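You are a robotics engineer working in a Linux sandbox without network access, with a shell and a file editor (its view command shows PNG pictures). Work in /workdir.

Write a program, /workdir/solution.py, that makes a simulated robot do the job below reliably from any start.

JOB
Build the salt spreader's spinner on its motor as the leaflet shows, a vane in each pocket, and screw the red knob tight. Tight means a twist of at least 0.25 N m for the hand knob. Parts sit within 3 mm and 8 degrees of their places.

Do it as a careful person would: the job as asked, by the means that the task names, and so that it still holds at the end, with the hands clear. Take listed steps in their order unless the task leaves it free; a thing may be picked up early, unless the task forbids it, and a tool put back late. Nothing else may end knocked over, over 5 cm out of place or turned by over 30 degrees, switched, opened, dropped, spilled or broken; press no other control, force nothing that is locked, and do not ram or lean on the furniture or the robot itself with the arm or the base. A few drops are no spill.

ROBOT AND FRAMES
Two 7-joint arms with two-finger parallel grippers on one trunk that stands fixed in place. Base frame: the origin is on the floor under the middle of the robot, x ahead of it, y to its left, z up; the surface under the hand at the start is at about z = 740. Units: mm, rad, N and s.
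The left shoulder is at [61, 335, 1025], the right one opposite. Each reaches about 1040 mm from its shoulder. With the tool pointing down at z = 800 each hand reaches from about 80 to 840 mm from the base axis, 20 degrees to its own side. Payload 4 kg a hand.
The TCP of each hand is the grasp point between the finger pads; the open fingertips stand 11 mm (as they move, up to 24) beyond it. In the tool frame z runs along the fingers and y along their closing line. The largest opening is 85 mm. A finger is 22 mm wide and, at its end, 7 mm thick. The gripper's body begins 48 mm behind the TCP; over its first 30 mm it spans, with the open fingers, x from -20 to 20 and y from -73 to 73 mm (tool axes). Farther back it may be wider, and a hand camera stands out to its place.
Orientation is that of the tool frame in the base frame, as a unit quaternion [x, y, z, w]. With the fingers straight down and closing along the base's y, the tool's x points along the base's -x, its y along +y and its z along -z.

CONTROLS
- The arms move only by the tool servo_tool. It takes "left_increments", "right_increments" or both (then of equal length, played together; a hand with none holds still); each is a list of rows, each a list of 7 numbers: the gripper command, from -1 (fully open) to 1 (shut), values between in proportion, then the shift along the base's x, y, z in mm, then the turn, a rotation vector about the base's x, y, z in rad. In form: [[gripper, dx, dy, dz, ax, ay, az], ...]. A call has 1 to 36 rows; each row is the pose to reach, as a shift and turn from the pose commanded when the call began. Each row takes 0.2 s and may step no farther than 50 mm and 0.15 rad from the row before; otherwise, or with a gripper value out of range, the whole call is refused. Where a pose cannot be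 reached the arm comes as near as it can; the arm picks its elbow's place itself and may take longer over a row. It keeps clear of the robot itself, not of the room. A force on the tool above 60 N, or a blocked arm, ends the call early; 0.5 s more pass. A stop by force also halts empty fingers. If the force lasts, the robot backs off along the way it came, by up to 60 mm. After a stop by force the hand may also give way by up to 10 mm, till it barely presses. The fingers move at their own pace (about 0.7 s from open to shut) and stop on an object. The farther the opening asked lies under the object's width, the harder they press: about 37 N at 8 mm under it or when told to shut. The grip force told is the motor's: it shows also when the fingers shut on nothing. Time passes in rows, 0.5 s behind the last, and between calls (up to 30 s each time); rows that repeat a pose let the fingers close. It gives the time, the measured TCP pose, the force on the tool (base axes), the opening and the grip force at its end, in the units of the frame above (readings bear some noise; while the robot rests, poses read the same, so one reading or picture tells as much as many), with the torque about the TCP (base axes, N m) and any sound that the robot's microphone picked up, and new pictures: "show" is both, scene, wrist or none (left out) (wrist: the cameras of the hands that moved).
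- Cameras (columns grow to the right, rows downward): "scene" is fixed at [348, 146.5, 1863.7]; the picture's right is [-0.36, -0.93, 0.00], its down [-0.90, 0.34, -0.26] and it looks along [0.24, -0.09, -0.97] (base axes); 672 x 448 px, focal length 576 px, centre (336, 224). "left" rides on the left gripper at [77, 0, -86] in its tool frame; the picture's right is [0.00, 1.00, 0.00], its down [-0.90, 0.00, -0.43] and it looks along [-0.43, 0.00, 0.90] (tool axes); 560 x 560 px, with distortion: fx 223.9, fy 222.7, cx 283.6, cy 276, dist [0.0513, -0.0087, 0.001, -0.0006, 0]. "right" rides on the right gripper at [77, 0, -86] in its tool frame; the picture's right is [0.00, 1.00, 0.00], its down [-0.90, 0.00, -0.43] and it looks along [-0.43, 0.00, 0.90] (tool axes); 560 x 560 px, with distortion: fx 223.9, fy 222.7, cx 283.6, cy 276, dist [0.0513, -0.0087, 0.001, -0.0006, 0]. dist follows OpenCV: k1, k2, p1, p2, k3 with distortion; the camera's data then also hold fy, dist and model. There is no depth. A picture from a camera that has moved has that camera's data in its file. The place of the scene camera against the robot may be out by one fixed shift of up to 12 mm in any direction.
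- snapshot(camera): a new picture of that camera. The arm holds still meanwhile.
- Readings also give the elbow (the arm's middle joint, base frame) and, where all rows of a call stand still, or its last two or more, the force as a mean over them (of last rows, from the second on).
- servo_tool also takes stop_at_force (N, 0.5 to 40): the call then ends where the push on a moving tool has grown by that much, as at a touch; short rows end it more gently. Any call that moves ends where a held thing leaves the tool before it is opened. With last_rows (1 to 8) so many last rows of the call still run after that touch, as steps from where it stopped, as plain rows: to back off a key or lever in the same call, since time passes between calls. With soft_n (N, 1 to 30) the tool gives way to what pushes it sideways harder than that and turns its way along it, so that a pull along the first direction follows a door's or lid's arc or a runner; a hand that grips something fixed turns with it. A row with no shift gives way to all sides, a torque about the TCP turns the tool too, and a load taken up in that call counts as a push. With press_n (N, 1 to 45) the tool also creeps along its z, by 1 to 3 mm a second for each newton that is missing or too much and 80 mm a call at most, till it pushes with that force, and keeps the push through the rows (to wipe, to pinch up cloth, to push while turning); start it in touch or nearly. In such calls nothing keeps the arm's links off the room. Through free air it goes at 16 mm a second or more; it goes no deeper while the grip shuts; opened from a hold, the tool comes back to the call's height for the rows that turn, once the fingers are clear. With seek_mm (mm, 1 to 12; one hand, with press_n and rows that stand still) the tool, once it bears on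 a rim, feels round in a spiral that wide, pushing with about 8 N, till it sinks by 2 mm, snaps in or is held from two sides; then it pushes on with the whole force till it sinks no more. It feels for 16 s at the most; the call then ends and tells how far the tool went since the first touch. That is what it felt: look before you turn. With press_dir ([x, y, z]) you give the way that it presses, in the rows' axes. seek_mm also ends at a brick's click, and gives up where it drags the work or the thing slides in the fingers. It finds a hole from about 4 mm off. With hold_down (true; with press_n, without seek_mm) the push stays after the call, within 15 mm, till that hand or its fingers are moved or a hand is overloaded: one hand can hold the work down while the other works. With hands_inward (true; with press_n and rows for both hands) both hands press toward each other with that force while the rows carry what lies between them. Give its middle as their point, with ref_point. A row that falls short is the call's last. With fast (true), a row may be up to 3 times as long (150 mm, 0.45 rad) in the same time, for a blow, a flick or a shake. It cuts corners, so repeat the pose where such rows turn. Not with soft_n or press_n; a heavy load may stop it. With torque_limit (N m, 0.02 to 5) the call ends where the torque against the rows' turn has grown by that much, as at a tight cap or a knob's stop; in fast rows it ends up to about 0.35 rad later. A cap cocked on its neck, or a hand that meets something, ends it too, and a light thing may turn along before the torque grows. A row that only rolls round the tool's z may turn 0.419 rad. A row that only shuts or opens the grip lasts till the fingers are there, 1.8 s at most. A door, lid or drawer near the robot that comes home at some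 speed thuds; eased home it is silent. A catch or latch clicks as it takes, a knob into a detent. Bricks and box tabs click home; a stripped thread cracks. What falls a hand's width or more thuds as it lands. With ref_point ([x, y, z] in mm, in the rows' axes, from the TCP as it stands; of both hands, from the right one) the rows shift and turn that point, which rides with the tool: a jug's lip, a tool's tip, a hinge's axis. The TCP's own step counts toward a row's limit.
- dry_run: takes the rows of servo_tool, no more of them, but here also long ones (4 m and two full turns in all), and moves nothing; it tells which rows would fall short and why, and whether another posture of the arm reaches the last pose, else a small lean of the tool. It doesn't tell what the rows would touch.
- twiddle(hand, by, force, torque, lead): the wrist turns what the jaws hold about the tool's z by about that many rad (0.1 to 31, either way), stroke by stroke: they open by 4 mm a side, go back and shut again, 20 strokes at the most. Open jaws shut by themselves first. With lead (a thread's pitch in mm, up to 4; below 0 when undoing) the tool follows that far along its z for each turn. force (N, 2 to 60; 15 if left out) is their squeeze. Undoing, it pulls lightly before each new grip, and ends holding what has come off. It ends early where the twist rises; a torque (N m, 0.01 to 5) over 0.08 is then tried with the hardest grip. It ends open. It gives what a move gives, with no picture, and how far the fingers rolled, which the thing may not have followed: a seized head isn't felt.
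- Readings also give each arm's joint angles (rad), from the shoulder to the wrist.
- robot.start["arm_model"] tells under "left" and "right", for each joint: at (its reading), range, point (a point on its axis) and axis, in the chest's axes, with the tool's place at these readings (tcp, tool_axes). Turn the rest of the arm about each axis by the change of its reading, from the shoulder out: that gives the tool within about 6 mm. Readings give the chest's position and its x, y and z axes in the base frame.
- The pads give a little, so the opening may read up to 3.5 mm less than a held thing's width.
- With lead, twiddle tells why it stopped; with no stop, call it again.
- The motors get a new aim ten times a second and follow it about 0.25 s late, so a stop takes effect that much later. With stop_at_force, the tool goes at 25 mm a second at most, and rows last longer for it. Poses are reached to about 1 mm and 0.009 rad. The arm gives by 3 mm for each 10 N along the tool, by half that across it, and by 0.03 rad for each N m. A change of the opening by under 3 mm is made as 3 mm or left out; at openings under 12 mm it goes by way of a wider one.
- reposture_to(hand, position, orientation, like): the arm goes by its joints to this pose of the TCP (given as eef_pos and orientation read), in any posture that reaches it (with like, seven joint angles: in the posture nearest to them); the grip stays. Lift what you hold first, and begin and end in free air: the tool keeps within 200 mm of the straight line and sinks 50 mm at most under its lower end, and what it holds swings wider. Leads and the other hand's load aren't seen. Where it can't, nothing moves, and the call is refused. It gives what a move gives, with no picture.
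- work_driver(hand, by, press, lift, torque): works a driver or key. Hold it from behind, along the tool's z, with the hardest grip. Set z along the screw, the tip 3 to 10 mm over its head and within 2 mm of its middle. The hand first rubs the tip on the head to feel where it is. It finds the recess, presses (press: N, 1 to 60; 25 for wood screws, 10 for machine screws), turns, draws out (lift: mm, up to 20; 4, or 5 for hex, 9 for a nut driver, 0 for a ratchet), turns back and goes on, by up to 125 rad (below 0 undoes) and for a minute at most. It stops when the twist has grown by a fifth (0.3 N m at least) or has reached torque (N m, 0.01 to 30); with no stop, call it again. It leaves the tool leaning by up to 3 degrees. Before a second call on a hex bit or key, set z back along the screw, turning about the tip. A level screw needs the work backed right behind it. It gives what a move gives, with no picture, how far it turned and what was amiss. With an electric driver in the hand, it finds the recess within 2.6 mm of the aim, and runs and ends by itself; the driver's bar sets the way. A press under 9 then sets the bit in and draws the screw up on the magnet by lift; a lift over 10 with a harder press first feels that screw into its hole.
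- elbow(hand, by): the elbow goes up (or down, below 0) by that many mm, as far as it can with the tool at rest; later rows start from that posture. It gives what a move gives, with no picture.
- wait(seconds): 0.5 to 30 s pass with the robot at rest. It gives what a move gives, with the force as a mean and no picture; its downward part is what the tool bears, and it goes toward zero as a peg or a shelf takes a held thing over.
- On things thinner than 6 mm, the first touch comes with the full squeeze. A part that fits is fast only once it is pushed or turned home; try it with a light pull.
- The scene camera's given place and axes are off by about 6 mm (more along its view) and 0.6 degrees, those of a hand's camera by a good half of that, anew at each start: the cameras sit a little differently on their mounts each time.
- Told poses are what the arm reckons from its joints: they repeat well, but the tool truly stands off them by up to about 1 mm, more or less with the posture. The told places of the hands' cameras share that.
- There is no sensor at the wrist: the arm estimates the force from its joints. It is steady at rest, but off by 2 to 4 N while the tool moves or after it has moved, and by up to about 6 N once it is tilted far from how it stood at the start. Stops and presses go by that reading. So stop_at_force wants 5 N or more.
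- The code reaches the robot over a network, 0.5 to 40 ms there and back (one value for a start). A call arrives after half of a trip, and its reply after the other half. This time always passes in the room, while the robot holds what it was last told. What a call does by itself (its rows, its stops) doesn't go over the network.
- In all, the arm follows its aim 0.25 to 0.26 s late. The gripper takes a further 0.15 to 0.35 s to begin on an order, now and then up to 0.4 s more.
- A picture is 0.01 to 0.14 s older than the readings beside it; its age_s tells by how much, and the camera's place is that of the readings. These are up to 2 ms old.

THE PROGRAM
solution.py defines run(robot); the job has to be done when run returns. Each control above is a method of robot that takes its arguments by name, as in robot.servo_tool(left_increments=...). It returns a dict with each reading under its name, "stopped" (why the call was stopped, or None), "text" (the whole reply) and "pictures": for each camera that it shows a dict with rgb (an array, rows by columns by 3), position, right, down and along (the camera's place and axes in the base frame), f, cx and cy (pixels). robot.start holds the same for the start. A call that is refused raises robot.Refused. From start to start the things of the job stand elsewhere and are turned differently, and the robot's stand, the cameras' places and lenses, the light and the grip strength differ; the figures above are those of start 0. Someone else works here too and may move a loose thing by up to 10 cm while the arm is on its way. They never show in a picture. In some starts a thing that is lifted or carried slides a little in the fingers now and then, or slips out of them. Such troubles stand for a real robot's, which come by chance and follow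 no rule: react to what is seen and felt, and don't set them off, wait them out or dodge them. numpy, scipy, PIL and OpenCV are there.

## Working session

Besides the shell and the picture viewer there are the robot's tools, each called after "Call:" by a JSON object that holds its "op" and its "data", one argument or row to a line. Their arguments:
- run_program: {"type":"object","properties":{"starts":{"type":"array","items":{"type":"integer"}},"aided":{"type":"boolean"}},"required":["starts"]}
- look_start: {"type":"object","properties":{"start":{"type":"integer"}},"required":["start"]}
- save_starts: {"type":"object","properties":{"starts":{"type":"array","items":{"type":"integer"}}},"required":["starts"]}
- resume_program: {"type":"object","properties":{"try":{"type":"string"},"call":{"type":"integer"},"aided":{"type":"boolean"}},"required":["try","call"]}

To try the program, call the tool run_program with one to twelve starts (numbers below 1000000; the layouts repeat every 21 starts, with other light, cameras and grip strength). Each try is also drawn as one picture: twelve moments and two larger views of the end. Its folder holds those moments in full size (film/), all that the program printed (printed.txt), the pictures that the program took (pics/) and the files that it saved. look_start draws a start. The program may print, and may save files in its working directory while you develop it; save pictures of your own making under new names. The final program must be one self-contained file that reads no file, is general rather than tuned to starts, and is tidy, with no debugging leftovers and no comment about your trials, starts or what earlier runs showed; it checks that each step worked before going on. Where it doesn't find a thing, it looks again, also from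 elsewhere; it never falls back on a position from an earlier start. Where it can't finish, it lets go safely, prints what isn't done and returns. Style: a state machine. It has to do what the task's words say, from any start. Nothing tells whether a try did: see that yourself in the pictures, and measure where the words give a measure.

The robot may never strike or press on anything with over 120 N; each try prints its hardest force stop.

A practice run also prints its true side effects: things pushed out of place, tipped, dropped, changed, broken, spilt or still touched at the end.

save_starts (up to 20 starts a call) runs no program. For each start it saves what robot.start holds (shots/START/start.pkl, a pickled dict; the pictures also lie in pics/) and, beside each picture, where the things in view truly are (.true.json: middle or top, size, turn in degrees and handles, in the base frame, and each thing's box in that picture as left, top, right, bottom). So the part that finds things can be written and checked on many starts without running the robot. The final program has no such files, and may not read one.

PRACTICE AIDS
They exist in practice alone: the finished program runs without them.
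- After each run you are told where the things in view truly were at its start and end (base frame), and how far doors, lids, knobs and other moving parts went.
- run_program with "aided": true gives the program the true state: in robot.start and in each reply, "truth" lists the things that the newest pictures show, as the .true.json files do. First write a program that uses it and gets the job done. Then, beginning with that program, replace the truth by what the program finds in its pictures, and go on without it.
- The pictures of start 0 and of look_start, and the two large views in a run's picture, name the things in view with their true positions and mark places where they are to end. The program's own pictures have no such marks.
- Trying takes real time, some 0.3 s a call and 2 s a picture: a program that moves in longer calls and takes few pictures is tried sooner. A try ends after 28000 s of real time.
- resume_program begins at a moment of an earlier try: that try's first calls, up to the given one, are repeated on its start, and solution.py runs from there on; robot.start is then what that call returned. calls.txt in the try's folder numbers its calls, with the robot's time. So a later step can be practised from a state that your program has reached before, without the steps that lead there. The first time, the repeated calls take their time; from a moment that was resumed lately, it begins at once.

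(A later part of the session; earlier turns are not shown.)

View /workdir/start0/pics/000_scene.png

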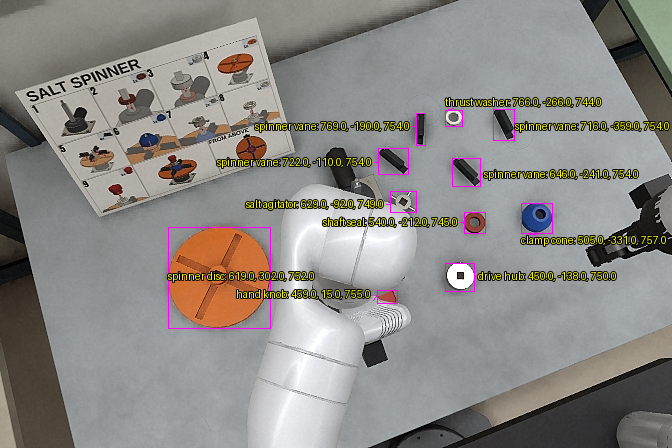

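```bash
cd /workdir; ls runs/008_start13 | head -100; cat runs/008_start13/printed.txt | cut -c1-260 | head -220
```

```text
calls.txt
film
film.png
pics
printed.txt
solution.py
v_001.pkl
v_002.pkl
v_003.pkl
v_004.pkl
v_005.pkl
v_006.pkl
v_007.pkl
v_008.pkl
v_009.pkl
v_010.pkl
v_011.pkl
v_012.pkl
v_013.pkl
v_014.pkl
v_015.pkl
v_016.pkl
v_017.pkl
v_018.pkl
v_019.pkl
v_020.pkl
v_021.pkl
v_022.pkl
v_023.pkl
v_024.pkl
v_025.pkl
v_026.pkl
v_027.pkl
v_028.pkl
v_029.pkl
v_030.pkl
v_031.pkl
v_032.pkl
v_033.pkl
v_034.pkl
v_035.pkl
v_036.pkl
v_037.pkl
v_038.pkl
v_039.pkl
v_040.pkl
v_041.pkl
v_042.pkl
v_043.pkl
v_044.pkl
v_045.pkl
v_046.pkl
v_047.pkl
v_048.pkl
v_049.pkl
v_050.pkl
v_051.pkl
v_052.pkl
v_053.pkl
v_054.pkl
v_055.pkl
v_056.pkl
v_057.pkl
v_058.pkl
v_059.pkl
v_060.pkl
v_061.pkl
v_062.pkl
v_063.pkl
v_064.pkl
FIND_MOTOR [seal]
SET_CAMERAS [seal]
    r t=3 n=7 [ 370.  -399.6 1010.6] h=2.40 l=0.10 err=[0.  0.4 0.6] F=[-0.3  0.8  0.3] gap=85.2  
    l t=5 n=10 [583.9 -10.7 972.3] h=-3.00 l=-0.30 err=[ 0.04 -0.12 -0.63] F=[-0.5  1.   0.9] gap=85.2  
    look 1
    l t=9 n=13 [646.8  -1.1 979.3] h=-1.60 l=0.15 err=[-0.35  0.24  0.16] F=[-0.7  0.2  0. ] gap=85.2  
    look 2
    l t=10 n=5 [660.3  46.2 935.7] h=-1.57 l=0.58 err=[-0.14  0.5   0.41] F=[-1.5  0.1  0. ] gap=85.2  
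    look 3
    l t=14 n=14 [615.2   0.6 936. ] h=0.00 l=0.58 err=[0.08 0.26 0.71] F=[0.8 1.3 1.4] gap=85.2  
    look 4
    l t=15 n=4 [649.1   0.5 983.9] h=-0.00 l=0.30 err=[0.49 0.16 0.15] F=[-0.8  0.1  1.2] gap=85.2  
    look 5
    l t=29 n=21 [ 369.8  400.6 1009.8] h=-2.40 l=0.10 err=[-0.2  0.6 -0.2] F=[-0.1 -0.1  0.3] gap=85.2  
    r t=32 n=13 [583.9  12.2 972.1] h=3.00 l=-0.30 err=[0.19 0.69 0.16] F=[ 0.4 -0.6  0.5] gap=85.2  
    look 6
    r t=36 n=13 [647.4   2.3 978.4] h=1.60 l=0.15 err=[ 0.29 -0.    0.25] F=[-0.5  0.7 -0.2] gap=85.2  
    look 7
    r t=37 n=5 [659.7 -45.  934.3] h=1.57 l=0.58 err=[-0.6  -0.23 -0.  ] F=[0.4 1.9 0.2] gap=85.2  
    look 8
    r t=40 n=14 [614.9   1.  934. ] h=-0.00 l=0.58 err=[-0.07  0.41 -0.3 ] F=[1.  0.  1.5] gap=85.2  
    look 9
    r t=42 n=4 [648.8   0.7 982.3] h=0.00 l=0.31 err=[ 0.33  0.11 -0.46] F=[-0.8  0.6  0.9] gap=85.2  
    look 10
  mount right [ 1.27  0.03 -2.3 ] [0.16 0.23 0.26] (array([659.99,  -0.15, 741.03]), np.float64(0.12))
  mount left [ 0.5  -2.16 -1.24] [-0.13 -0.39 -0.6 ] (array([660.34,   0.59, 740.34]), np.float64(-0.04))
   motor [659.99  -0.15 741.03] 0 0.0 False
   leaflet [800.65 199.02 743.72] 1 0.94 False
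   disc [586.66 304.27 740.23] -1 0.94 False
   knob [651.06 165.07 741.32] 32 0.91 False
   seal [ 635.45 -166.42  738.83] 0 0.96 False
   washer [ 682.38 -316.43  739.83] 0 1.0 False
   agitator [ 756.06 -185.63  738.8 ] 10 0.84 False
   vane [ 751.96 -253.26  738.97] 172 0.84 False
   vane [522.39 -82.12 739.7 ] -165 0.93 False
   cone [ 466.88 -340.34  738.42] 0 0.97 False
   hub [ 409.8  -118.68  738.61] 73 1.0 False
   vane [ 612.84 -256.25  740.39] -172 0.82 False
   vane [ 581.35 -299.11  738.79] -168 0.9 True
  cpu 11.5
SURVEY [seal]
    r t=46 n=9 [ 419.1 -199.4  969.5] h=0.01 l=0.44 err=[0.32 0.6  0.13] F=[1.7 0.6 1.1] gap=85.2  
    look 11
  mount right [ 1.27  0.03 -2.3 ] [0.16 0.23 0.26] (array([659.99,  -0.15, 741.03]), np.float64(0.12))
  mount left [ 0.5  -2.16 -1.24] [-0.13 -0.39 -0.6 ] (array([660.34,   0.59, 740.34]), np.float64(-0.04))
   motor [659.99  -0.15 741.03] 0 0.0 False
   leaflet [800.65 199.02 743.72] 1 0.94 False
   disc [586.66 304.27 740.23] -1 0.94 False
   knob [651.06 165.07 741.32] 32 0.91 False
   seal [ 635.78 -163.79  738.83] 0 0.99 False
   washer [ 682.78 -315.7   739.83] 0 1.0 False
   agitator [ 756.4  -183.81  738.8 ] 8 0.86 False
   vane [ 749.65 -249.57  738.97] 172 0.94 False
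   vane [523.14 -80.66 739.7 ] -165 0.87 False
   cone [ 467.5  -337.87  738.42] 0 1.0 False
   hub [ 410.93 -116.66  738.61] 73 1.0 False
   vane [ 612.95 -254.55  740.39] -174 0.96 False
   vane [ 582.85 -296.72  738.79] -167 0.85 False
CHOOSE [seal]
  plan right seal [ 635.78 -163.79  738.83] h=0.79 l=0.58 cost=0.4 aside=False
APPROACH [seal]
    r t=47 n=2 [ 419.1 -199.9  969.3] h=0.00 l=0.44 err=[ 0.32  0.1  -0.07] F=[0.6 0.4 1.1] gap=55.2  
    r t=50 n=8 [ 632.8 -166.9  820.7] h=0.79 l=0.58 err=[0.36 0.23 0.25] F=[0.2 1.3 0.7] gap=55.2  
    look 12 true [634.0, -165.0, 745.0] yaw -75.0 tilt 0 | mine [ 635.78 -163.79  743.83] -0.0 tilt 0.0
GRASP [seal]
    r t=51 n=3 [ 630.7 -167.9  805.5] h=0.79 l=0.58 err=[0.3  0.63 0.05] F=[-0.2  0.8  0.7] gap=55.2  
    r t=53 n=10 [ 630.7 -167.9  765.3] h=0.79 l=0.58 err=[ 0.3   0.63 -0.15] F=[-1.   0.6  1.9] gap=55.2 {'stop_at_force': 10} 
    look 13 true [634.0, -165.0, 745.0] yaw -75.0 tilt 0 | mine [ 633.73 -165.19  743.83] -0.0 tilt 0.0
    r t=55 n=2 [ 630.7 -168.   765.4] h=0.79 l=0.58 err=[ 0.3   0.53 -0.05] F=[-0.5  0.5  1.8] gap=40.5  
    look 14 true [634.0, -164.0, 745.0] yaw -75.0 tilt 0 | mine [ 633.65 -165.32  744.83] -0.0 tilt 0.0
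    r t=56 n=6 [ 631.1 -168.1  820.7] h=0.79 l=0.58 err=[ 0.4 -0.1  0.3] F=[ 0.   0.  -0.9] gap=40.5  
CARRY [seal]
    r t=60 n=15 [656.4  -0.  939.5] h=0.00 l=0.58 err=[0.47 0.16 0.61] F=[1.7 0.  1.8] gap=40.5  
INSERT [seal]
    look 15 true [661.0, 0.0, 919.0] yaw -120.0 tilt 0 | mine [660.53   0.04 918.65] -44.9 tilt 0.2
    r t=61 n=2 [656.4  -0.1 939.4] h=0.00 l=0.58 err=[ 0.48  0.15 -0.1 ] F=[ 1.7 -0.1  1.7] gap=40.5  
    r t=64 n=8 [656.3  -0.1 913.5] h=0.00 l=0.58 err=[0.38 0.15 0.27] F=[1.2 0.5 2.5] gap=41.5 {'stop_at_force': 8} 
    r t=66 n=8 [656.3   0.4 903.1] h=0.00 l=0.58 err=[ 0.38  0.65 -0.13] F=[1.6 0.  2.1] gap=41.5 {'stop_at_force': 8} 
    r t=72 n=25 [656.4   0.1 811. ] h=0.00 l=0.58 err=[0.48 0.35 0.27] F=[1.2 1.1 2. ] gap=41.5 {'stop_at_force': 12} 
CHECK [seal]
    r t=73 n=2 [656.3   0.1 811. ] h=0.00 l=0.58 err=[0.38 0.35 0.27] F=[1.2 1.2 2.1] gap=55.2  
    r t=76 n=12 [656.6   0.5 938.5] h=0.00 l=0.59 err=[0.3 0.4 0.5] F=[1.5 0.4 0.2] gap=55.2  
    look 16 true [661.0, 0.0, 790.0] yaw -120.0 tilt 0 | mine [660.53   0.23 789.81] -44.9 tilt 0.2
check seal [0.74 0.61 0.08] 0.9523809523809523 True
CHOOSE [hub]
  plan right hub [ 410.93 -116.66  738.61] h=1.83 l=0.58 cost=0.3 aside=False
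APPROACH [hub]
    r t=77 n=2 [656.6   0.6 938.3] h=0.00 l=0.59 err=[0.3 0.5 0.3] F=[1.4 0.3 0.2] gap=65.2  
    r t=81 n=16 [ 413.1 -122.7  819.8] h=1.83 l=0.58 err=[ 0.64 -0.34  0.43] F=[0.6 2.7 0.7] gap=65.2  
    look 17 true [411.0, -118.0, 750.0] yaw -107.0 tilt 0 | mine [ 410.93 -116.66  748.61] 72.5 tilt 0.0
GRASP [hub]
    r t=82 n=3 [ 413.7 -124.   804.3] h=1.83 l=0.58 err=[ 0.25  0.38 -0.07] F=[-0.9  1.   0.7] gap=65.2  
    r t=84 n=9 [ 413.3 -123.7  764.7] h=1.83 l=0.58 err=[-0.15  0.68  0.33] F=[-1.1  1.9  0.9] gap=65.2 {'stop_at_force': 10} 
    look 18 true [411.0, -118.0, 750.0] yaw -107.0 tilt 0 | mine [ 411.92 -118.68  748.61] 73.2 tilt 0.0
    r t=87 n=2 [ 413.4 -123.8  764.8] h=1.83 l=0.58 err=[-0.05  0.58  0.43] F=[-1.   1.7  0.9] gap=51.2  
    look 19 true [412.0, -118.0, 750.0] yaw -107.0 tilt 0 | mine [ 411.75 -118.68  749.19] 73.2 tilt 0.0
    r t=88 n=6 [ 413.8 -123.6  819.9] h=1.83 l=0.58 err=[0.4 0.2 0.1] F=[-1.   1.8 -2.9] gap=51.2  
CARRY [hub]
    r t=93 n=19 [655.4  -2.3 938.9] h=0.56 l=0.58 err=[-0.04  0.72  0.54] F=[-0.2  1.1 -1.6] gap=51.2  
INSERT [hub]
    look 20 true [661.0, 1.0, 924.0] yaw -180.0 tilt 0 | mine [660.03   0.5  923.58] 0.2 tilt 0.1
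    r t=94 n=2 [655.5  -2.5 939.2] h=0.56 l=0.58 err=[0.04 0.52 0.3 ] F=[-0.3  0.9 -1.6] gap=51.2  
    r t=96 n=8 [655.8  -3.  912.5] h=0.56 l=0.58 err=[0.34 0.02 0.23] F=[-0.1  1.   0.5] gap=51.2 {'stop_at_force': 8} 
    r t=98 n=8 [655.6  -2.7 903. ] h=0.56 l=0.58 err=[0.14 0.32 0.73] F=[-0.5  0.3  3.2] gap=51.2 {'stop_at_force': 8} 
    r t=99 n=22 [655.4  -3.3 901.8] h=0.56 l=0.59 err=[-0.06 -0.28 82.03] F=[ 0.6  0.3 -0.1] gap=51.2 {'stop_at_force': 12} stopped in row 4 (right hand): the force on the tool changed by as much as was asked; the commanded pose now lies on the row's line, as 
    r t=112 n=3 [655.3  -3.  822.6] h=0.56 l=0.58 err=[ -0.1   0.3 -79.2] F=[-1.7 -2.6  3.4] gap=51.2 {'press_n': 9, 'press_dir': [0, 0, -1], 'seek_mm': 3} 
    r t=120 n=36 [655.4  -3.  875.7] h=0.56 l=0.58 err=[ 0.1   0.   -0.01] F=[ 0.  -2.  -2.3] gap=51.2 {'stop_at_force': 8} 
    r t=124 n=19 [655.4  -3.  902.3] h=0.56 l=0.58 err=[0.1  0.   0.03] F=[-0.2 -2.  -3.5] gap=51.2 {'stop_at_force': 8} 
    r t=129 n=22 [655.3  -3.1 822. ] h=0.56 l=0.58 err=[ 0.   -0.1   2.23] F=[-1.7 -3.6  2.2] gap=51.2 {'stop_at_force': 12} 
CHECK [hub]
    r t=132 n=2 [655.3  -3.1 822.3] h=0.56 l=0.58 err=[ 0.   -0.1   2.53] F=[0.7 0.1 1.1] gap=65.2  
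    r t=134 n=11 [655.7  -3.1 939.4] h=0.56 l=0.58 err=[0.4 0.  0.1] F=[ 0.7  0.8 -0.6] gap=65.2  
    look 21 true [660.0, 0.0, 805.0] yaw 180.0 tilt 0 | mine [659.89  -0.3  806.76] 0.1 tilt 0.1
check hub [-0.47 -0.01 -1.69] 1.0 True
CHOOSE [disc]
  plan left disc [586.66 304.27 740.23] h=-0.79 l=0.47 cost=0.0 aside=False
APPROACH [disc]
    l t=136 n=2 [ 369.8  399.9 1010.2] h=-2.40 l=0.10 err=[-0.2 -0.1  0.2] F=[-0.3  1.   0.4] gap=48.5  
    r t=140 n=17 [ 370.4 -399.9 1010. ] h=2.40 l=0.10 err=[0.4 0.1 0. ] F=[0.2 2.1 0.4] gap=65.2  
    l t=143 n=15 [582.8 307.7 831.8] h=-0.78 l=0.47 err=[-0.19 -0.24 -0.43] F=[-1.3  1.3  1.4] gap=48.5  
    look 22 true [587.0, 305.0, 752.0] yaw -91.0 tilt 0 | mine [586.66 304.28 752.23] -0.6 tilt 0.0
GRASP [disc]
    l t=144 n=2 [582.8 309.5 817.5] h=-0.78 l=0.47 err=[-0.26  0.02  0.27] F=[-0.3  1.1  1.2] gap=48.5  
    l t=147 n=10 [583.1 309.4 777. ] h=-0.78 l=0.47 err=[ 0.04 -0.08 -0.23] F=[-0.1  0.1  1.5] gap=48.5 {'stop_at_force': 10} 
    look 23 true [587.0, 305.0, 752.0] yaw -91.0 tilt 0 | mine [586.72 305.82 752.23] -0.4 tilt 0.0
    l t=148 n=2 [583.1 309.6 777.1] h=-0.78 l=0.47 err=[ 0.04  0.12 -0.13] F=[-0.5  1.3  2.6] gap=36.0  
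    look 24 true [587.0, 305.0, 752.0] yaw -91.0 tilt 0 | mine [586.57 305.89 752.88] -0.5 tilt 0.0
    l t=150 n=6 [582.5 309.7 832.2] h=-0.78 l=0.47 err=[-0.6  0.1  0.1] F=[ 0.5  0.8 -2.7] gap=36.0  
CARRY [disc]
    l t=154 n=19 [656.4   3.8 948.4] h=-0.77 l=0.48 err=[-0.4  -0.25 -0.11] F=[-0.4  1.5 -2.2] gap=36.0  
INSERT [disc]
    look 25 true [660.0, -1.0, 924.0] yaw -90.0 tilt 0 | mine [660.02   0.25 924.25] 0.0 tilt 0.3
    l t=156 n=2 [656.4   3.8 948.5] h=-0.77 l=0.48 err=[-0.39 -0.24  0.1 ] F=[-0.3  1.4 -2.3] gap=36.0  
    l t=158 n=8 [657.    3.9 921.8] h=-0.77 l=0.48 err=[ 0.21 -0.14 -0.71] F=[-0.4  0.1  0.8] gap=36.0 {'stop_at_force': 8} 
    l t=160 n=8 [656.7   4.1 912.6] h=-0.77 l=0.48 err=[-0.09  0.06  0.09] F=[-0.8  0.7 -0.8] gap=36.0 {'stop_at_force': 8} 
    l t=164 n=17 [656.9   4.2 851.9] h=-0.78 l=0.47 err=[0.11 0.16 1.89] F=[-1.6  1.   2.8] gap=36.0 {'stop_at_force': 12} 
CHECK [disc]
    l t=165 n=2 [656.9   3.9 849.8] h=-0.78 l=0.47 err=[ 0.11 -0.14 -0.21] F=[1.1 1.6 1.9] gap=48.5  
    l t=168 n=10 [657.1   4.2 947.1] h=-0.78 l=0.47 err=[0.2 0.3 0.3] F=[-0.3  0.6 -0.2] gap=48.5  
    look 26 true [660.0, -1.0, 827.0] yaw -90.0 tilt 0 | mine [660.43   0.66 827.74] -0.1 tilt 0.2
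check disc [ 0.33 -0.23  0.91] 0.9296875 True
CHOOSE [vane 1]
  plan right vane [522.63 -82.55 739.7 ] h=0.26 l=0.2 cost=2.1 aside=False
APPROACH [vane 1]
    r t=169 n=2 [ 370.1 -399.5 1010. ] h=2.40 l=0.10 err=[0.1 0.5 0. ] F=[0.1 1.7 0.3] gap=24.0  
    l t=174 n=15 [ 370.2  399.9 1010.3] h=-2.40 l=0.10 err=[ 0.2 -0.1  0.3] F=[-0.6  0.8  0.2] gap=48.5  
    r t=178 n=19 [519.8 -82.6 829.5] h=0.26 l=0.21 err=[ 0.4   0.82 -0.22] F=[-0.5  0.2  1.2] gap=24.0  
    look 27 true [523.0, -82.0, 754.0] yaw 15.0 tilt 0 | mine [522.63 -82.55 753.7 ] -165.0 tilt 0.0
GRASP [vane 1]
    r t=179 n=2 [519.5 -82.  814.3] h=0.26 l=0.21 err=[-0.01  0.71 -0.42] F=[0.6 0.8 2.1] gap=24.0  
    r t=181 n=9 [519.8 -82.1 774.7] h=0.26 l=0.21 err=[ 0.29  0.61 -0.02] F=[ 0.8 -0.3  1.4] gap=24.0 {'stop_at_force': 10} 
    look 28 true [523.0, -82.0, 754.0] yaw 15.0 tilt 0 | mine [522.75 -81.86 753.7 ] -165.3 tilt 0.0
    r t=183 n=2 [519.8 -82.2 774.8] h=0.26 l=0.21 err=[0.29 0.51 0.08] F=[ 0.8 -0.2  1.7] gap=12.0  
    look 29 true [522.0, -82.0, 754.0] yaw 15.0 tilt 0 | mine [522.24 -82.16 754.29] -165.1 tilt 0.0
    r t=185 n=6 [520.3 -81.2 829.8] h=0.26 l=0.21 err=[0.5 1.  0. ] F=[-0.3  1.6 -0.5] gap=12.0  
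CARRY [vane 1]
    r t=189 n=20 [714.7   0.8 894.2] h=0.04 l=0.22 err=[ 0.83  0.34 -0.49] F=[-0.4  0.8  1.3] gap=12.0  
INSERT [vane 1]
    r t=190 n=3 [715.4   0.8 872.9] h=0.04 l=0.22 err=[0.7 0.  0.7] F=[0.8 0.9 1.3] gap=12.0  
    look 30 true [718.0, 1.0, 852.0] yaw 3.0 tilt 1 | mine [718.01   0.99 852.58] -179.7 tilt 0.7
INSERT: the vane does not lie well in the fingers
RECOVER [vane 1]
CARRY [vane 1]
    r t=191 n=2 [714.1   1.4 895.1] h=0.04 l=0.21 err=[0.23 0.94 0.41] F=[-0.5  0.6  1.2] gap=12.0  
INSERT [vane 1]
    r t=193 n=3 [714.6   1.6 873.7] h=0.04 l=0.22 err=[0.5 0.2 0.6] F=[0.4 1.1 1. ] gap=12.0  
    look 31 true [717.0, 2.0, 853.0] yaw 3.0 tilt 1 | mine [717.17   1.75 853.37] -179.7 tilt 0.6
    r t=194 n=2 [715.3  -0.5 873.4] h=0.04 l=0.21 err=[ 0.3   0.51 -0.3 ] F=[ 1.   1.3 -0.1] gap=12.0  
    r t=195 n=4 [715.5  -0.4 862.7] h=0.03 l=0.21 err=[ 0.5   0.61 -0.34] F=[0.2 1.2 1.1] gap=12.0 {'stop_at_force': 8} 
    r t=197 n=7 [715.2  -0.2 855.9] h=0.03 l=0.21 err=[0.2  0.81 1.36] F=[0.9 2.4 3.9] gap=12.0 {'stop_at_force': 8} 
CHECK [vane 1]
    r t=198 n=2 [715.6  -0.4 854.2] h=0.04 l=0.21 err=[ 0.6   0.61 -0.34] F=[0.3 0.9 0.2] gap=24.8  
    r t=200 n=5 [716.    0.4 899.6] h=0.04 l=0.21 err=[0.4 0.8 0.4] F=[0.4 0.7 0.3] gap=24.8  
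    look 32 true [717.0, 0.0, 835.0] yaw 1.0 tilt 5 | mine [717.39   0.14 835.52] 180.0 tilt 0.3
check vane 1 [4.36 0.82 8.  ] 0.904 True
CHOOSE [vane 2]
  plan right vane [ 582.85 -296.72  738.79] h=0.22 l=0.2 cost=2.4 aside=False
APPROACH [vane 2]
    r t=204 n=17 [ 580.  -296.5  828.7] h=0.22 l=0.20 err=[ 0.42  0.96 -0.11] F=[-0.2 -0.2  1.3] gap=24.8  
    look 33 true [582.0, -296.0, 754.0] yaw 12.0 tilt 0 | mine [ 582.85 -296.72  752.79] -167.3 tilt 0.0
GRASP [vane 2]
    r t=205 n=2 [ 579.4 -295.9  813.4] h=0.22 l=0.20 err=[ 0.64  1.07 -0.41] F=[0.5 0.  0.5] gap=24.8  
    r t=208 n=9 [ 579.1 -296.6  773.9] h=0.22 l=0.20 err=[0.34 0.37 0.09] F=[-0.3  1.3  2.1] gap=24.8 {'stop_at_force': 10} 
    look 34 true [582.0, -296.0, 754.0] yaw 12.0 tilt 0 | mine [ 582.03 -296.26  752.79] -167.8 tilt 0.0
    r t=209 n=2 [ 579.1 -296.6  773.9] h=0.21 l=0.20 err=[0.34 0.37 0.09] F=[-1.   0.8  1.2] gap=12.0  
    look 35 true [582.0, -296.0, 754.0] yaw 12.0 tilt 0 | mine [ 580.9  -296.95  753.59] -167.2 tilt 0.0
    r t=211 n=6 [ 579.2 -295.9  830.1] h=0.21 l=0.21 err=[0.1 0.7 1.2] F=[ 0.6  0.6 -0.4] gap=12.0  
CARRY [vane 2]
    r t=217 n=26 [661.3  53.8 896. ] h=1.56 l=0.21 err=[0.16 0.73 0.33] F=[0.3 0.7 0.9] gap=12.0  
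INSERT [vane 2]
    r t=218 n=3 [662.1  54.4 873.7] h=1.56 l=0.21 err=[ 0.8  0.6 -0.3] F=[0.6 1.4 0.5] gap=12.0  
    look 36 true [662.0, 57.0, 854.0] yaw 89.0 tilt 0 | mine [662.06  56.64 853.7 ] -89.7 tilt 0.5
    r t=219 n=2 [659.3  53.7 874. ] h=1.57 l=0.21 err=[0.35 0.19 0.3 ] F=[0.6 0.6 0.4] gap=12.0  
    r t=220 n=4 [658.9  54.1 862.7] h=1.57 l=0.21 err=[-0.05  0.59 -0.16] F=[-0.5  1.3  0.1] gap=12.0 {'stop_at_force': 8} 
    r t=222 n=7 [659.9  54.  855. ] h=1.57 l=0.21 err=[0.95 0.49 0.64] F=[-0.2  1.6  2.8] gap=12.0 {'stop_at_force': 8} 
CHECK [vane 2]
    r t=224 n=2 [659.5  53.9 854.3] h=1.57 l=0.20 err=[ 0.55  0.39 -0.06] F=[0.  0.  1.7] gap=24.8  
    r t=225 n=5 [659.7  54.5 899.7] h=1.57 l=0.20 err=[0.2 0.6 0.4] F=[-0.6  0.8 -1.4] gap=24.8  
    look 37 true [659.0, 55.0, 832.0] yaw 90.0 tilt 0 | mine [660.56  56.44 835.03] -89.5 tilt 0.5
check vane 2 [ 0.29  1.75 14.32] 0.8976377952755905 True
CHOOSE [vane 3]
  plan right vane [ 750.46 -252.11  738.97] h=-0.13 l=0.2 cost=1.7 aside=False
APPROACH [vane 3]
    r t=231 n=25 [ 747.5 -251.1  829.1] h=-0.13 l=0.20 err=[0.36 0.57 0.11] F=[ 1.1 -0.2  0.6] gap=24.8  
    look 38 true [748.0, -250.0, 754.0] yaw -8.0 tilt 0 | mine [ 750.46 -252.11  752.97] 172.4 tilt 0.0
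GRASP [vane 3]
    r t=232 n=3 [ 745.3 -249.2  813.6] h=-0.13 l=0.20 err=[-0.05  0.16 -0.39] F=[1.2 0.7 0.9] gap=24.8  
    r t=234 n=9 [ 746. -249.  774.] h=-0.13 l=0.20 err=[0.65 0.36 0.01] F=[ 0.4 -0.2  1.9] gap=24.8 {'stop_at_force': 10} 
    look 39 true [748.0, -250.0, 754.0] yaw -8.0 tilt 0 | mine [ 748.67 -249.81  752.97] 172.2 tilt 0.0
    r t=236 n=2 [ 746.1 -249.   774.4] h=-0.13 l=0.20 err=[0.75 0.36 0.41] F=[ 0.4 -0.4  2. ] gap=12.0  
    look 40 true [749.0, -249.0, 754.0] yaw -8.0 tilt 0 | mine [ 747.41 -249.99  753.48] 171.9 tilt 0.0
    r t=238 n=6 [ 746.5 -248.4  829.1] h=-0.13 l=0.21 err=[ 0.4  0.6 -0.3] F=[ 0.9  0.5 -0.1] gap=12.0  
CARRY [vane 3]
    r t=242 n=22 [603.2   0.  896.5] h=0.01 l=0.21 err=[ 0.46  0.61 -0.21] F=[-0.2 -0.1  0.3] gap=12.0  
INSERT [vane 3]
    r t=244 n=3 [603.5   0.7 874.8] h=0.01 l=0.21 err=[0.3 0.7 0.3] F=[0.5 0.6 1. ] gap=12.0  
    look 41 true [606.0, 1.0, 854.0] yaw 0.0 tilt 1 | mine [605.18   0.7  853.97] -179.4 tilt 0.5
    r t=245 n=2 [602.6   0.6 874.6] h=0.01 l=0.21 err=[ 0.51  0.31 -0.2 ] F=[0.8 0.2 1. ] gap=12.0  
    r t=246 n=4 [602.6   0.3 863. ] h=0.01 l=0.21 err=[0.51 0.01 0.09] F=[0.9 1.3 0.8] gap=12.0 {'stop_at_force': 8} 
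    r t=248 n=7 [603.    0.9 857.7] h=0.00 l=0.22 err=[0.91 0.61 3.29] F=[0.2 0.7 4.8] gap=12.0 {'stop_at_force': 8} 
```

```bash
cd /workdir; for s in 0 1 2; do echo "=== $s"; grep -n -B3 -A5 "press_n" runs/009_start$s/printed.txt | cut -c1-330 | head -70; done
```

```text
=== 0
238-    r t=243 n=2 [712.5  -0.1 872.9] h=-0.00 l=0.21 err=[-0.04  0.11 -0.7 ] F=[-2.3  0.  -0.7] gap=11.9  
239-    r t=244 n=4 [712.4  -0.4 864.1] h=-0.00 l=0.21 err=[-0.14 -0.19 -0.54] F=[ 0.1 -2.5 -0.1] gap=11.9 {'stop_at_force': 8} 
240-    r t=246 n=8 [712.6  -0.2 864. ] h=-0.00 l=0.21 err=[0.06 0.01 9.36] F=[-0.5 -3.   0. ] gap=11.9 {'stop_at_force': 8} stopped in row 6 (right hand): the force on the tool changed by as much as was asked; the commanded pose now lies on the row's line, as far along as the tool got
241:    r t=263 n=3 [713.8  -0.8 862.2] h=0.01 l=0.20 err=[ 1.2 -0.6 -1.8] F=[-0.5  0.3  5.9] gap=11.9 {'press_n': 9, 'press_dir': [0, 0, -1], 'seek_mm': 3} the right tool went since the first touch: [1.1, -0.6, -1.7]
242:    r t=267 n=14 [713.2  -0.8 862.5] h=0.01 l=0.20 err=[-0.6  0.   0.3] F=[-1.2 -0.6  6. ] gap=11.9 {'press_n': 7, 'press_dir': [0, 0, -1]} 
243-    r t=269 n=7 [713.7  -0.7 861.9] h=0.01 l=0.20 err=[0.5  0.1  7.26] F=[-2.1 -0.6 13. ] gap=11.9 {'stop_at_force': 8} 
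244-    r t=270 n=4 [713.6  -0.4 860.9] h=0.01 l=0.21 err=[0.4  0.4  7.26] F=[-4.  -2.7 22.1] gap=11.9 {'stop_at_force': 18} 
245:    r t=287 n=3 [712.8   0.3 861.5] h=-0.02 l=0.23 err=[-0.8  0.7  0.6] F=[0.6 0.3 5.6] gap=11.9 {'press_n': 9, 'press_dir': [0, 0, -1], 'seek_mm': 3} the right tool went since the first touch: [-1.1, 0.6, 0.8]
246:    r t=290 n=14 [713.2   0.3 861.4] h=-0.00 l=0.23 err=[ 0.4  0.  -0.1] F=[-0.7 -1.5  5.6] gap=11.9 {'press_n': 7, 'press_dir': [0, 0, -1]} 
247-    r t=292 n=6 [713.2   0.7 861.2] h=-0.00 l=0.22 err=[0.   0.4  6.56] F=[-2.  -2.4  0.8] gap=11.9 {'stop_at_force': 8} stopped in row 6 (right hand): the force on the tool changed by as much as was asked; the commanded pose now lies on the row's line, as far along as the tool got
248:    r t=309 n=3 [714.    2.2 861.1] h=0.02 l=0.23 err=[ 0.8  1.5 -0.1] F=[-5.  -3.2  5.8] gap=11.9 {'press_n': 9, 'press_dir': [0, 0, -1], 'seek_mm': 3} the right tool went since the first touch: [0.7, 1.7, -0.1]
249:    r t=312 n=14 [714.2   1.4 861. ] h=0.01 l=0.22 err=[ 0.2 -0.8 -0.1] F=[-6.  -3.3  7.1] gap=11.9 {'press_n': 7, 'press_dir': [0, 0, -1]} 
250-    r t=314 n=6 [714.2   1.4 860.8] h=0.01 l=0.22 err=[0.   0.   6.16] F=[-6.2 -4.1 13.4] gap=11.9 {'stop_at_force': 8} 
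251-    r t=315 n=3 [714.2   1.5 860.5] h=0.01 l=0.23 err=[0.   0.1  6.86] F=[-9.8 -6.7 21.2] gap=11.9 {'stop_at_force': 18} 
252:    r t=332 n=3 [713.7   0.1 860.7] h=-0.03 l=0.24 err=[-0.5 -1.4  0.2] F=[-6.7 -6.   6.8] gap=11.9 {'press_n': 9, 'press_dir': [0, 0, -1], 'seek_mm': 3} the right tool went since the first touch: [-0.6, -1.3, 0.4]
253:    r t=335 n=14 [713.8   0.5 860.7] h=-0.02 l=0.24 err=[0.1 0.4 0. ] F=[-8.4 -5.5  6.3] gap=11.9 {'press_n': 7, 'press_dir': [0, 0, -1]} 
254-    r t=337 n=6 [714.3   3.3 891. ] h=-0.03 l=0.25 err=[ 0.5   2.8  -4.64] F=[-3.1 -1.4  0.6] gap=11.9  
255-INSERT: the vane does not go in
256-RECOVER [vane 1]
257-CARRY [vane 1]
258-    r t=338 n=2 [711.8   2.8 889.8] h=-0.01 l=0.21 err=[ 0.21  2.71 -5.26] F=[-1.6 -0.8 -0.1] gap=11.9  
--
270-    r t=342 n=2 [712.4   0.2 876. ] h=-0.00 l=0.21 err=[ 0.19 -0.33  0.5 ] F=[-0.5 -3.4  0.9] gap=11.9  
271-    r t=343 n=4 [712.8   0.5 866.3] h=-0.00 l=0.21 err=[ 0.59 -0.03  1.14] F=[-1.4 -0.7  0.4] gap=11.9 {'stop_at_force': 8} 
272-    r t=345 n=9 [712.8   0.5 866.1] h=-0.00 l=0.21 err=[ 0.59 -0.03 10.94] F=[-1.6 -1.   0.3] gap=11.9 {'stop_at_force': 8} stopped in row 8 (right hand): the force on the tool changed by as much as was asked; the commanded pose now lies on the row's line, as far along as the tool got
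273:    r t=352 n=3 [713.4  -0.3 860.9] h=0.01 l=0.25 err=[ 0.6 -0.8 -5.2] F=[-0.8  0.1  0.8] gap=11.9 {'press_n': 9, 'press_dir': [0, 0, -1], 'seek_mm': 3} the right tool went since the first touch: [0.6, -0.8, -4.9] stopped in row 3 (right hand): it sank and bears again, or is held from two sides; the commanded pose is now the
274:    r t=355 n=14 [713.4   0.2 860.7] h=0.01 l=0.25 err=[ 0.   0.5 -0.2] F=[-2.6 -0.9  6.4] gap=11.9 {'press_n': 7, 'press_dir': [0, 0, -1]} 
275-    r t=357 n=5 [713.4   0.1 860.5] h=0.01 l=0.25 err=[ 0.   -0.1   5.34] F=[-3.2 -0.6 11.7] gap=11.9 {'stop_at_force': 8} 
276-    r t=358 n=3 [713.5   0.2 860.5] h=0.01 l=0.25 err=[0.1  0.   6.34] F=[-4.4 -1.8 12.9] gap=11.9 {'stop_at_force': 18} 
277:    r t=375 n=3 [713.1   1.1 860.8] h=-0.01 l=0.25 err=[-0.4  0.9  0.3] F=[-2.6 -3.2  6.2] gap=11.9 {'press_n': 9, 'press_dir': [0, 0, -1], 'seek_mm': 3} the right tool went since the first touch: [-0.4, 0.7, 0.1]
278:    r t=378 n=14 [713.3   1.5 860.8] h=0.00 l=0.26 err=[0.2 0.4 0. ] F=[-3.9 -3.3  6.6] gap=11.9 {'press_n': 7, 'press_dir': [0, 0, -1]} 
279-    r t=380 n=5 [713.3   1.5 860.6] h=0.00 l=0.26 err=[0.   0.   5.44] F=[-5.9 -4.1 12.3] gap=11.9 {'stop_at_force': 8} 
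280-    r t=381 n=3 [713.3   1.5 860.5] h=0.00 l=0.26 err=[0.   0.   6.34] F=[-4.7 -4.5 12.7] gap=11.9 {'stop_at_force': 18} 
281:    r t=397 n=3 [713.4  -0.7 860.4] h=-0.04 l=0.27 err=[ 0.1 -2.2 -0.1] F=[-9.8 -2.1  5.5] gap=11.9 {'press_n': 9, 'press_dir': [0, 0, -1], 'seek_mm': 3} the right tool went since the first touch: [-0.2, -2.2, 0.3]
282:    r t=401 n=14 [713.3  -0.2 860.4] h=-0.03 l=0.27 err=[-0.1  0.5  0. ] F=[-8.6 -1.5  6.2] gap=11.9 {'press_n': 7, 'press_dir': [0, 0, -1]} 
283-    r t=402 n=5 [713.2  -0.1 860.2] h=-0.03 l=0.27 err=[-0.1   0.1   5.04] F=[-10.5  -2.2  11.8] gap=11.9 {'stop_at_force': 8} 
284-    r t=403 n=3 [713.2   0.  860.1] h=-0.03 l=0.27 err=[-0.1   0.2   5.94] F=[-11.1  -2.6  12.9] gap=11.9 {'stop_at_force': 18} 
285:    r t=407 n=14 [713.2   0.1 860.2] h=-0.03 l=0.27 err=[0.  0.1 0.1] F=[-10.7  -2.    6.6] gap=11.9 {'press_n': 7, 'press_dir': [0, 0, -1]} 
286-    r t=408 n=6 [715.6  -1.7 890.6] h=-0.04 l=0.28 err=[ 2.4  -1.8  -5.56] F=[-1.2  0.7 -2.3] gap=11.9  
287-INSERT: the vane does not go in
288-RECOVER [vane 1]
289-CARRY [vane 1]
290-    r t=409 n=2 [711.5  -0.3 894.8] h=-0.01 l=0.21 err=[ 0.18 -0.31 -0.31] F=[-1.4  0.5  0.6] gap=11.9  
--
294-    r t=411 n=2 [713.    0.7 875.3] h=-0.01 l=0.18 err=[ 1.05 -0.22  0.5 ] F=[ 0.8 -1.2  0.3] gap=11.9  
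295-    r t=413 n=4 [713.6   2.  870.2] h=-0.01 l=0.18 err=[1.65 1.08 3.53] F=[ 1.9 -1.5  4.8] gap=11.9 {'stop_at_force': 8} 
296-    r t=415 n=11 [713.4   2.9 869.6] h=-0.01 l=0.18 err=[ 1.45  1.98 12.93] F=[ 0.3 -0.4  1.8] gap=11.9 {'stop_at_force': 8} stopped in row 9 (right hand): the force on the tool changed by as much as was asked; the commanded pose now lies on the row's line, as far along as the tool got
297:    r t=422 n=3 [713.2  -1.4 864.1] h=-0.01 l=0.18 err=[-0.2 -4.3 -5.5] F=[-1.1  0.   1.3] gap=11.9 {'press_n': 9, 'press_dir': [0, 0, -1], 'seek_mm': 3} the right tool went since the first touch: [-0.3, -4.0, -5.3] stopped in row 3 (right hand): it sank and bears again, or is held from two sides; the commanded pose is now t
298:    r t=425 n=14 [714.4  -0.6 863.7] h=-0.01 l=0.18 err=[ 1.2  0.8 -0.4] F=[-1.8  0.1  6.7] gap=11.9 {'press_n': 7, 'press_dir': [0, 0, -1]} 
299-    r t=427 n=6 [714.7  -0.4 863.4] h=-0.01 l=0.18 err=[0.3  0.2  6.73] F=[-4.  -0.9 13.5] gap=11.9 {'stop_at_force': 8} 
300-    r t=428 n=3 [715.1  -0.2 862.8] h=-0.01 l=0.19 err=[0.7  0.4  7.13] F=[-4.3 -1.5 20.9] gap=11.9 {'stop_at_force': 18} 
301:    r t=444 n=3 [712.5  -1.9 860.4] h=-0.01 l=0.30 err=[-2.6 -1.7 -2.4] F=[0.  2.3 3.6] gap=11.9 {'press_n': 9, 'press_dir': [0, 0, -1], 'seek_mm': 3} the right tool went since the first touch: [-2.5, -1.9, -2.4]
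302:    r t=448 n=14 [712.6  -1.7 860.2] h=-0.01 l=0.30 err=[ 0.1  0.2 -0.2] F=[-0.1  2.1  6.1] gap=11.9 {'press_n': 7, 'press_dir': [0, 0, -1]} 
303-    r t=449 n=4 [712.7  -1.7 860.1] h=-0.01 l=0.30 err=[0.1  0.   3.43] F=[-1.5  1.6 10.4] gap=11.9 {'stop_at_force': 8} 
304-    r t=450 n=3 [712.7  -1.7 860. ] h=-0.01 l=0.30 err=[0.1  0.   4.33] F=[-2.   1.4 11.5] gap=11.9 {'stop_at_force': 18} 
305:    r t=454 n=14 [712.6  -1.8 860.2] h=-0.01 l=0.30 err=[-0.1 -0.1  0.2] F=[1.2 2.2 5.8] gap=11.9 {'press_n': 7, 'press_dir': [0, 0, -1]} 
306-    r t=455 n=4 [712.7  -1.7 860.1] h=-0.01 l=0.30 err=[0.1  0.1  3.43] F=[ 0.   1.6 10.3] gap=11.9 {'stop_at_force': 8} 
307-    r t=456 n=3 [712.7  -1.7 860. ] h=-0.01 l=0.30 err=[0.1  0.1  4.33] F=[-0.5  1.3 11.2] gap=11.9 {'stop_at_force': 18} 
308:    r t=459 n=14 [712.7  -1.7 860.1] h=-0.01 l=0.30 err=[0.  0.  0.1] F=[0.3 2.4 6.3] gap=11.9 {'press_n': 7, 'press_dir': [0, 0, -1]} 
309-    r t=461 n=6 [712.5  -5.6 891.9] h=-0.01 l=0.29 err=[-0.2  -3.9  -5.77] F=[-1.   0.3 -1.9] gap=11.9  
310-INSERT: the vane does not go in
311-RECOVER [vane 1]
312-CARRY [vane 1]
313-    r t=462 n=2 [712.1  -0.  897.2] h=-0.00 l=0.17 err=[ 0.27 -0.71  0.48] F=[-0.1 -0.1 -2.5] gap=11.9  
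--
317-    r t=464 n=2 [712.8  -3.6 877.6] h=-0.04 l=0.18 err=[ 0.54 -1.24  0.1 ] F=[ 0.7 -1.4 -3. ] gap=11.9  
318-    r t=466 n=4 [713.1  -3.  867.2] h=-0.04 l=0.18 err=[ 0.84 -0.64  0.86] F=[ 1.4 -2.3 -1.1] gap=11.9 {'stop_at_force': 8} 
319-    r t=468 n=9 [713.2  -1.6 864.9] h=-0.04 l=0.19 err=[0.94 0.76 8.56] F=[-1.3 -1.3 -0.3] gap=11.9 {'stop_at_force': 8} stopped in row 9 (right hand): the force on the tool changed by as much as was asked; the commanded pose now lies on the row's line, as far along as the tool got
320:    r t=485 n=3 [716.3   0.1 862.7] h=0.01 l=0.20 err=[ 3.1  1.7 -2.2] F=[ 0.1 -2.   6.8] gap=11.9 {'press_n': 9, 'press_dir': [0, 0, -1], 'seek_mm': 3} the right tool went since the first touch: [3.2, 1.4, -1.8]
321:    r t=488 n=14 [715.5  -0.  862.9] h=0.00 l=0.19 err=[-0.8 -0.1  0.2] F=[ 1.3 -2.8  6. ] gap=11.9 {'press_n': 7, 'press_dir': [0, 0, -1]} 
=== 1
137-    r t=165 n=4 [713.2  -0.1 865.3] h=0.01 l=0.20 err=[0.07 0.03 0.03] F=[ 0.3 -0.7 -0.1] gap=12.1 {'stop_at_force': 8} 
138-    r t=167 n=8 [712.3   0.2 856.9] h=0.01 l=0.20 err=[-0.83  0.33  1.63] F=[-1.2 -2.   3.3] gap=12.1 {'stop_at_force': 8} 
139-    r t=168 n=2 [712.7   0.2 855.2] h=0.01 l=0.20 err=[-0.43  0.33  0.93] F=[-0.8 -1.2  1.6] gap=12.1 {'stop_at_force': 18} 
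140:    r t=171 n=14 [713.    0.5 854.9] h=0.01 l=0.20 err=[ 0.3  0.3 -0.3] F=[-0.8 -1.3  6.7] gap=12.1 {'press_n': 7, 'press_dir': [0, 0, -1]} 
141-CHECK [vane 1]
142-    r t=173 n=2 [712.8   0.5 855. ] h=0.01 l=0.20 err=[-0.2  0.   0.1] F=[-0.8 -1.3  0.3] gap=24.9  
143-    r t=175 n=5 [712.4   0.4 894.8] h=0.01 l=0.20 err=[-0.4 -0.1 -5.2] F=[-0.5  0.1  0.2] gap=24.9  
144-CHECK: the right hand did not get through: out of reach
145-RECOVER [vane 1]
=== 2
219-    r t=264 n=4 [713.5   0.4 865.3] h=0.01 l=0.20 err=[ 0.04 -0.14 -0.55] F=[ 1.  -1.7 -0.5] gap=11.9 {'stop_at_force': 8} 
220-    r t=266 n=8 [713.1   0.8 858.1] h=0.01 l=0.20 err=[-0.36  0.26  2.25] F=[-2.  -3.2  3.2] gap=11.9 {'stop_at_force': 8} 
221-    r t=267 n=2 [713.    0.8 857.9] h=0.01 l=0.20 err=[-0.46  0.26  3.05] F=[-2.1 -3.2  3.3] gap=11.9 {'stop_at_force': 18} 
222:    r t=270 n=14 [713.    1.1 854.6] h=0.01 l=0.20 err=[ 0.   0.3 -3.3] F=[-1.3 -2.9  6.5] gap=11.9 {'press_n': 7, 'press_dir': [0, 0, -1]} 
223-CHECK [vane 1]
224-    r t=273 n=2 [713.    1.  854.7] h=0.01 l=0.20 err=[ 0.  -0.1  0.1] F=[ 1.4 -1.7 -1.1] gap=24.1  
225-    r t=274 n=5 [713.4   0.6 893.3] h=0.01 l=0.20 err=[ 0.4 -0.4 -6.4] F=[ 1.8 -1.3 -0.5] gap=24.1  
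226-CHECK: the right hand did not get through: out of reach
227-RECOVER [vane 1]
--
278-    look 44 true [718.0, 1.0, 859.0] yaw 0.0 tilt 0 | mine [717.31   1.12 859.48] -179.5 tilt 0.2
279-    r t=305 n=2 [713.1   1.4 883.9] h=0.01 l=0.20 err=[-0.03  0.7   0.7 ] F=[ 0.9 -0.6 -0.1] gap=11.9  
280-    r t=306 n=6 [713.7   1.8 883. ] h=0.01 l=0.20 err=[ 0.57  1.1  16.83] F=[ 1.8 -1.2  0.9] gap=11.9 {'stop_at_force': 8} stopped in row 4 (right hand): the force on the tool changed by as much as was asked; the commanded pose now lies on the row's line, as far along as the tool got
281:    r t=323 n=3 [716.4   2.5 881.1] h=0.00 l=0.21 err=[ 2.7  0.7 -1.9] F=[0.2 1.2 6.6] gap=11.9 {'press_n': 9, 'press_dir': [0, 0, -1], 'seek_mm': 3} the right tool went since the first touch: [2.8, 0.2, -1.4]
282:    r t=326 n=14 [717.8   1.8 881.1] h=0.01 l=0.21 err=[ 1.4 -0.7  0. ] F=[2.2 0.  7.3] gap=11.9 {'press_n': 7, 'press_dir': [0, 0, -1]} 
283-    r t=328 n=5 [717.2   1.5 881.2] h=0.01 l=0.21 err=[-0.6  -0.3  15.03] F=[1.5 0.4 0.6] gap=11.9 {'stop_at_force': 8} stopped in row 4 (right hand): the force on the tool changed by as much as was asked; the commanded pose now lies on the row's line, as far along as the tool got
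284:    r t=345 n=3 [719.1   3.4 880.2] h=0.02 l=0.21 err=[ 1.9  1.9 -1. ] F=[-1.6 -1.4  6.5] gap=11.9 {'press_n': 9, 'press_dir': [0, 0, -1], 'seek_mm': 3} the right tool went since the first touch: [1.9, 2.5, -0.7]
285:    r t=348 n=14 [720.7   3.3 880.4] h=0.01 l=0.21 err=[ 1.6 -0.1  0.2] F=[1.7 0.1 6.3] gap=11.9 {'press_n': 7, 'press_dir': [0, 0, -1]} 
286-    r t=350 n=5 [720.3   3.1 880.9] h=0.01 l=0.21 err=[-0.4  -0.2  14.73] F=[ 1.4 -1.3  2.8] gap=11.9 {'stop_at_force': 8} stopped in row 4 (right hand): the force on the tool changed by as much as was asked; the commanded pose now lies on the row's line, as far along as the tool got
287:    r t=367 n=3 [721.2   6.1 880.2] h=-0.01 l=0.21 err=[ 0.9  3.  -0.7] F=[-1.5 -3.3  6.8] gap=11.9 {'press_n': 9, 'press_dir': [0, 0, -1], 'seek_mm': 3} the right tool went since the first touch: [1.0, 3.4, -0.6]
288:    r t=370 n=14 [722.5   5.8 879.9] h=-0.00 l=0.21 err=[ 1.3 -0.3 -0.3] F=[ 2.1 -2.4  5.6] gap=11.9 {'press_n': 7, 'press_dir': [0, 0, -1]} 
289-    r t=371 n=5 [722.1   6.1 880.2] h=-0.00 l=0.21 err=[-0.4   0.3  14.03] F=[ 2.3 -2.8  2.1] gap=11.9 {'stop_at_force': 8} stopped in row 4 (right hand): the force on the tool changed by as much as was asked; the commanded pose now lies on the row's line, as far along as the tool got
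290:    r t=380 n=3 [723.1   9.8 880.3] h=-0.00 l=0.21 err=[1.  3.7 0.1] F=[-0.6 -0.8  8.6] gap=11.9 {'press_n': 9, 'press_dir': [0, 0, -1], 'seek_mm': 3} the right tool went since the first touch: [1.0, 3.4, 0.2]
291:    r t=383 n=14 [724.5   7.6 879.7] h=-0.00 l=0.21 err=[ 1.4 -2.2 -0.6] F=[ 0.8 -0.3  6. ] gap=11.9 {'press_n': 7, 'press_dir': [0, 0, -1]} 
292-    r t=384 n=4 [723.1   7.8 891.2] h=-0.00 l=0.20 err=[-1.4   0.2  -5.97] F=[ 1.7 -0.8 -0.9] gap=11.9  
293-INSERT: the vane does not go in
294-RECOVER [vane 1]
295-CARRY [vane 1]
296-    r t=385 n=2 [713.4   0.2 898.3] h=0.01 l=0.20 err=[-0.1  -0.37  0.79] F=[ 0.7 -2.6 -0.5] gap=11.9  
--
299-    look 45 true [718.0, 0.0, 858.0] yaw 1.0 tilt 4 | mine [717.44   0.03 857.58] -179.2 tilt 0.5
300-    r t=387 n=2 [711.7  -0.1 882. ] h=-0.00 l=0.19 err=[ 0.24 -0.16  0.7 ] F=[ 3.  -1.7 -0.2] gap=11.9  
301-    r t=389 n=7 [712.3   0.6 881.6] h=-0.00 l=0.20 err=[ 0.84  0.54 19.99] F=[ 1.4 -2.9  1.5] gap=11.9 {'stop_at_force': 8} stopped in row 4 (right hand): the force on the tool changed by as much as was asked; the commanded pose now lies on the row's line, as far along as the tool got
302:    r t=406 n=3 [711.    4.2 880.3] h=0.01 l=0.20 err=[-1.3  3.6 -1.3] F=[-0.5 -3.5  6.8] gap=11.9 {'press_n': 9, 'press_dir': [0, 0, -1], 'seek_mm': 3} the right tool went since the first touch: [-1.1, 3.8, -1.2]
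303:    r t=409 n=14 [711.9   4.7 880.2] h=-0.00 l=0.20 err=[ 0.9  0.5 -0.1] F=[ 2.2 -0.8  6.9] gap=11.9 {'press_n': 7, 'press_dir': [0, 0, -1]} 
304-    r t=410 n=6 [711.3   4.8 880.5] h=-0.01 l=0.20 err=[-0.6   0.1  18.89] F=[ 0.5 -1.8  2.2] gap=11.9 {'stop_at_force': 8} stopped in row 4 (right hand): the force on the tool changed by as much as was asked; the commanded pose now lies on the row's line, as far along as the tool got
305:    r t=428 n=3 [708.8   3.4 879.7] h=0.00 l=0.20 err=[-2.5 -1.4 -0.8] F=[ 1.7 -3.9  7.3] gap=11.9 {'press_n': 9, 'press_dir': [0, 0, -1], 'seek_mm': 3} the right tool went since the first touch: [-1.6, -1.4, -0.7]
306:    r t=431 n=14 [708.1   4.8 880. ] h=-0.01 l=0.20 err=[-0.7  1.4  0.3] F=[ 1.7 -1.5  5.5] gap=11.9 {'press_n': 7, 'press_dir': [0, 0, -1]} 
307-    r t=432 n=6 [707.1   4.7 880.2] h=-0.01 l=0.19 err=[-1.   -0.1  18.59] F=[ 0.  -0.9  1.9] gap=11.9 {'stop_at_force': 8} stopped in row 4 (right hand): the force on the tool changed by as much as was asked; the commanded pose now lies on the row's line, as far along as the tool got
308:    r t=449 n=3 [705.7   7.  879.4] h=-0.01 l=0.20 err=[-1.4  2.3 -0.8] F=[-0.3 -4.4  7.4] gap=11.9 {'press_n': 9, 'press_dir': [0, 0, -1], 'seek_mm': 3} the right tool went since the first touch: [-1.4, 2.3, -0.3]
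309:    r t=453 n=14 [706.6   7.9 879.6] h=-0.02 l=0.20 err=[0.9 0.9 0.2] F=[ 1.5 -3.2  6.2] gap=11.9 {'press_n': 7, 'press_dir': [0, 0, -1]} 
310-    r t=454 n=6 [706.1   8.2 880. ] h=-0.02 l=0.19 err=[-0.5   0.3  18.39] F=[ 1.5 -1.9  1. ] gap=11.9 {'stop_at_force': 8} stopped in row 4 (right hand): the force on the tool changed by as much as was asked; the commanded pose now lies on the row's line, as far along as the tool got
311:    r t=471 n=3 [706.8   7.2 879.1] h=-0.03 l=0.20 err=[ 0.7 -1.  -0.9] F=[2.5 0.2 6.2] gap=11.9 {'press_n': 9, 'press_dir': [0, 0, -1], 'seek_mm': 3} the right tool went since the first touch: [1.1, -1.0, -0.2]
312:    r t=474 n=14 [707.2   6.9 878.9] h=-0.00 l=0.20 err=[ 0.4 -0.3 -0.2] F=[ 0.3 -2.3  6.7] gap=11.9 {'press_n': 7, 'press_dir': [0, 0, -1]} 
313-    r t=476 n=3 [706.3   5.7 886.9] h=-0.00 l=0.18 err=[-0.9  -1.2  -5.71] F=[ 0.2 -1.3 -1.4] gap=11.9  
314-INSERT: the vane does not go in
315-RECOVER [vane 1]
316-CARRY [vane 1]
317-    r t=477 n=2 [711.   -1.  886.2] h=0.01 l=0.18 err=[-0.91 -1.47 -6.86] F=[ 0.2 -1.5 -0.5] gap=11.9  
```

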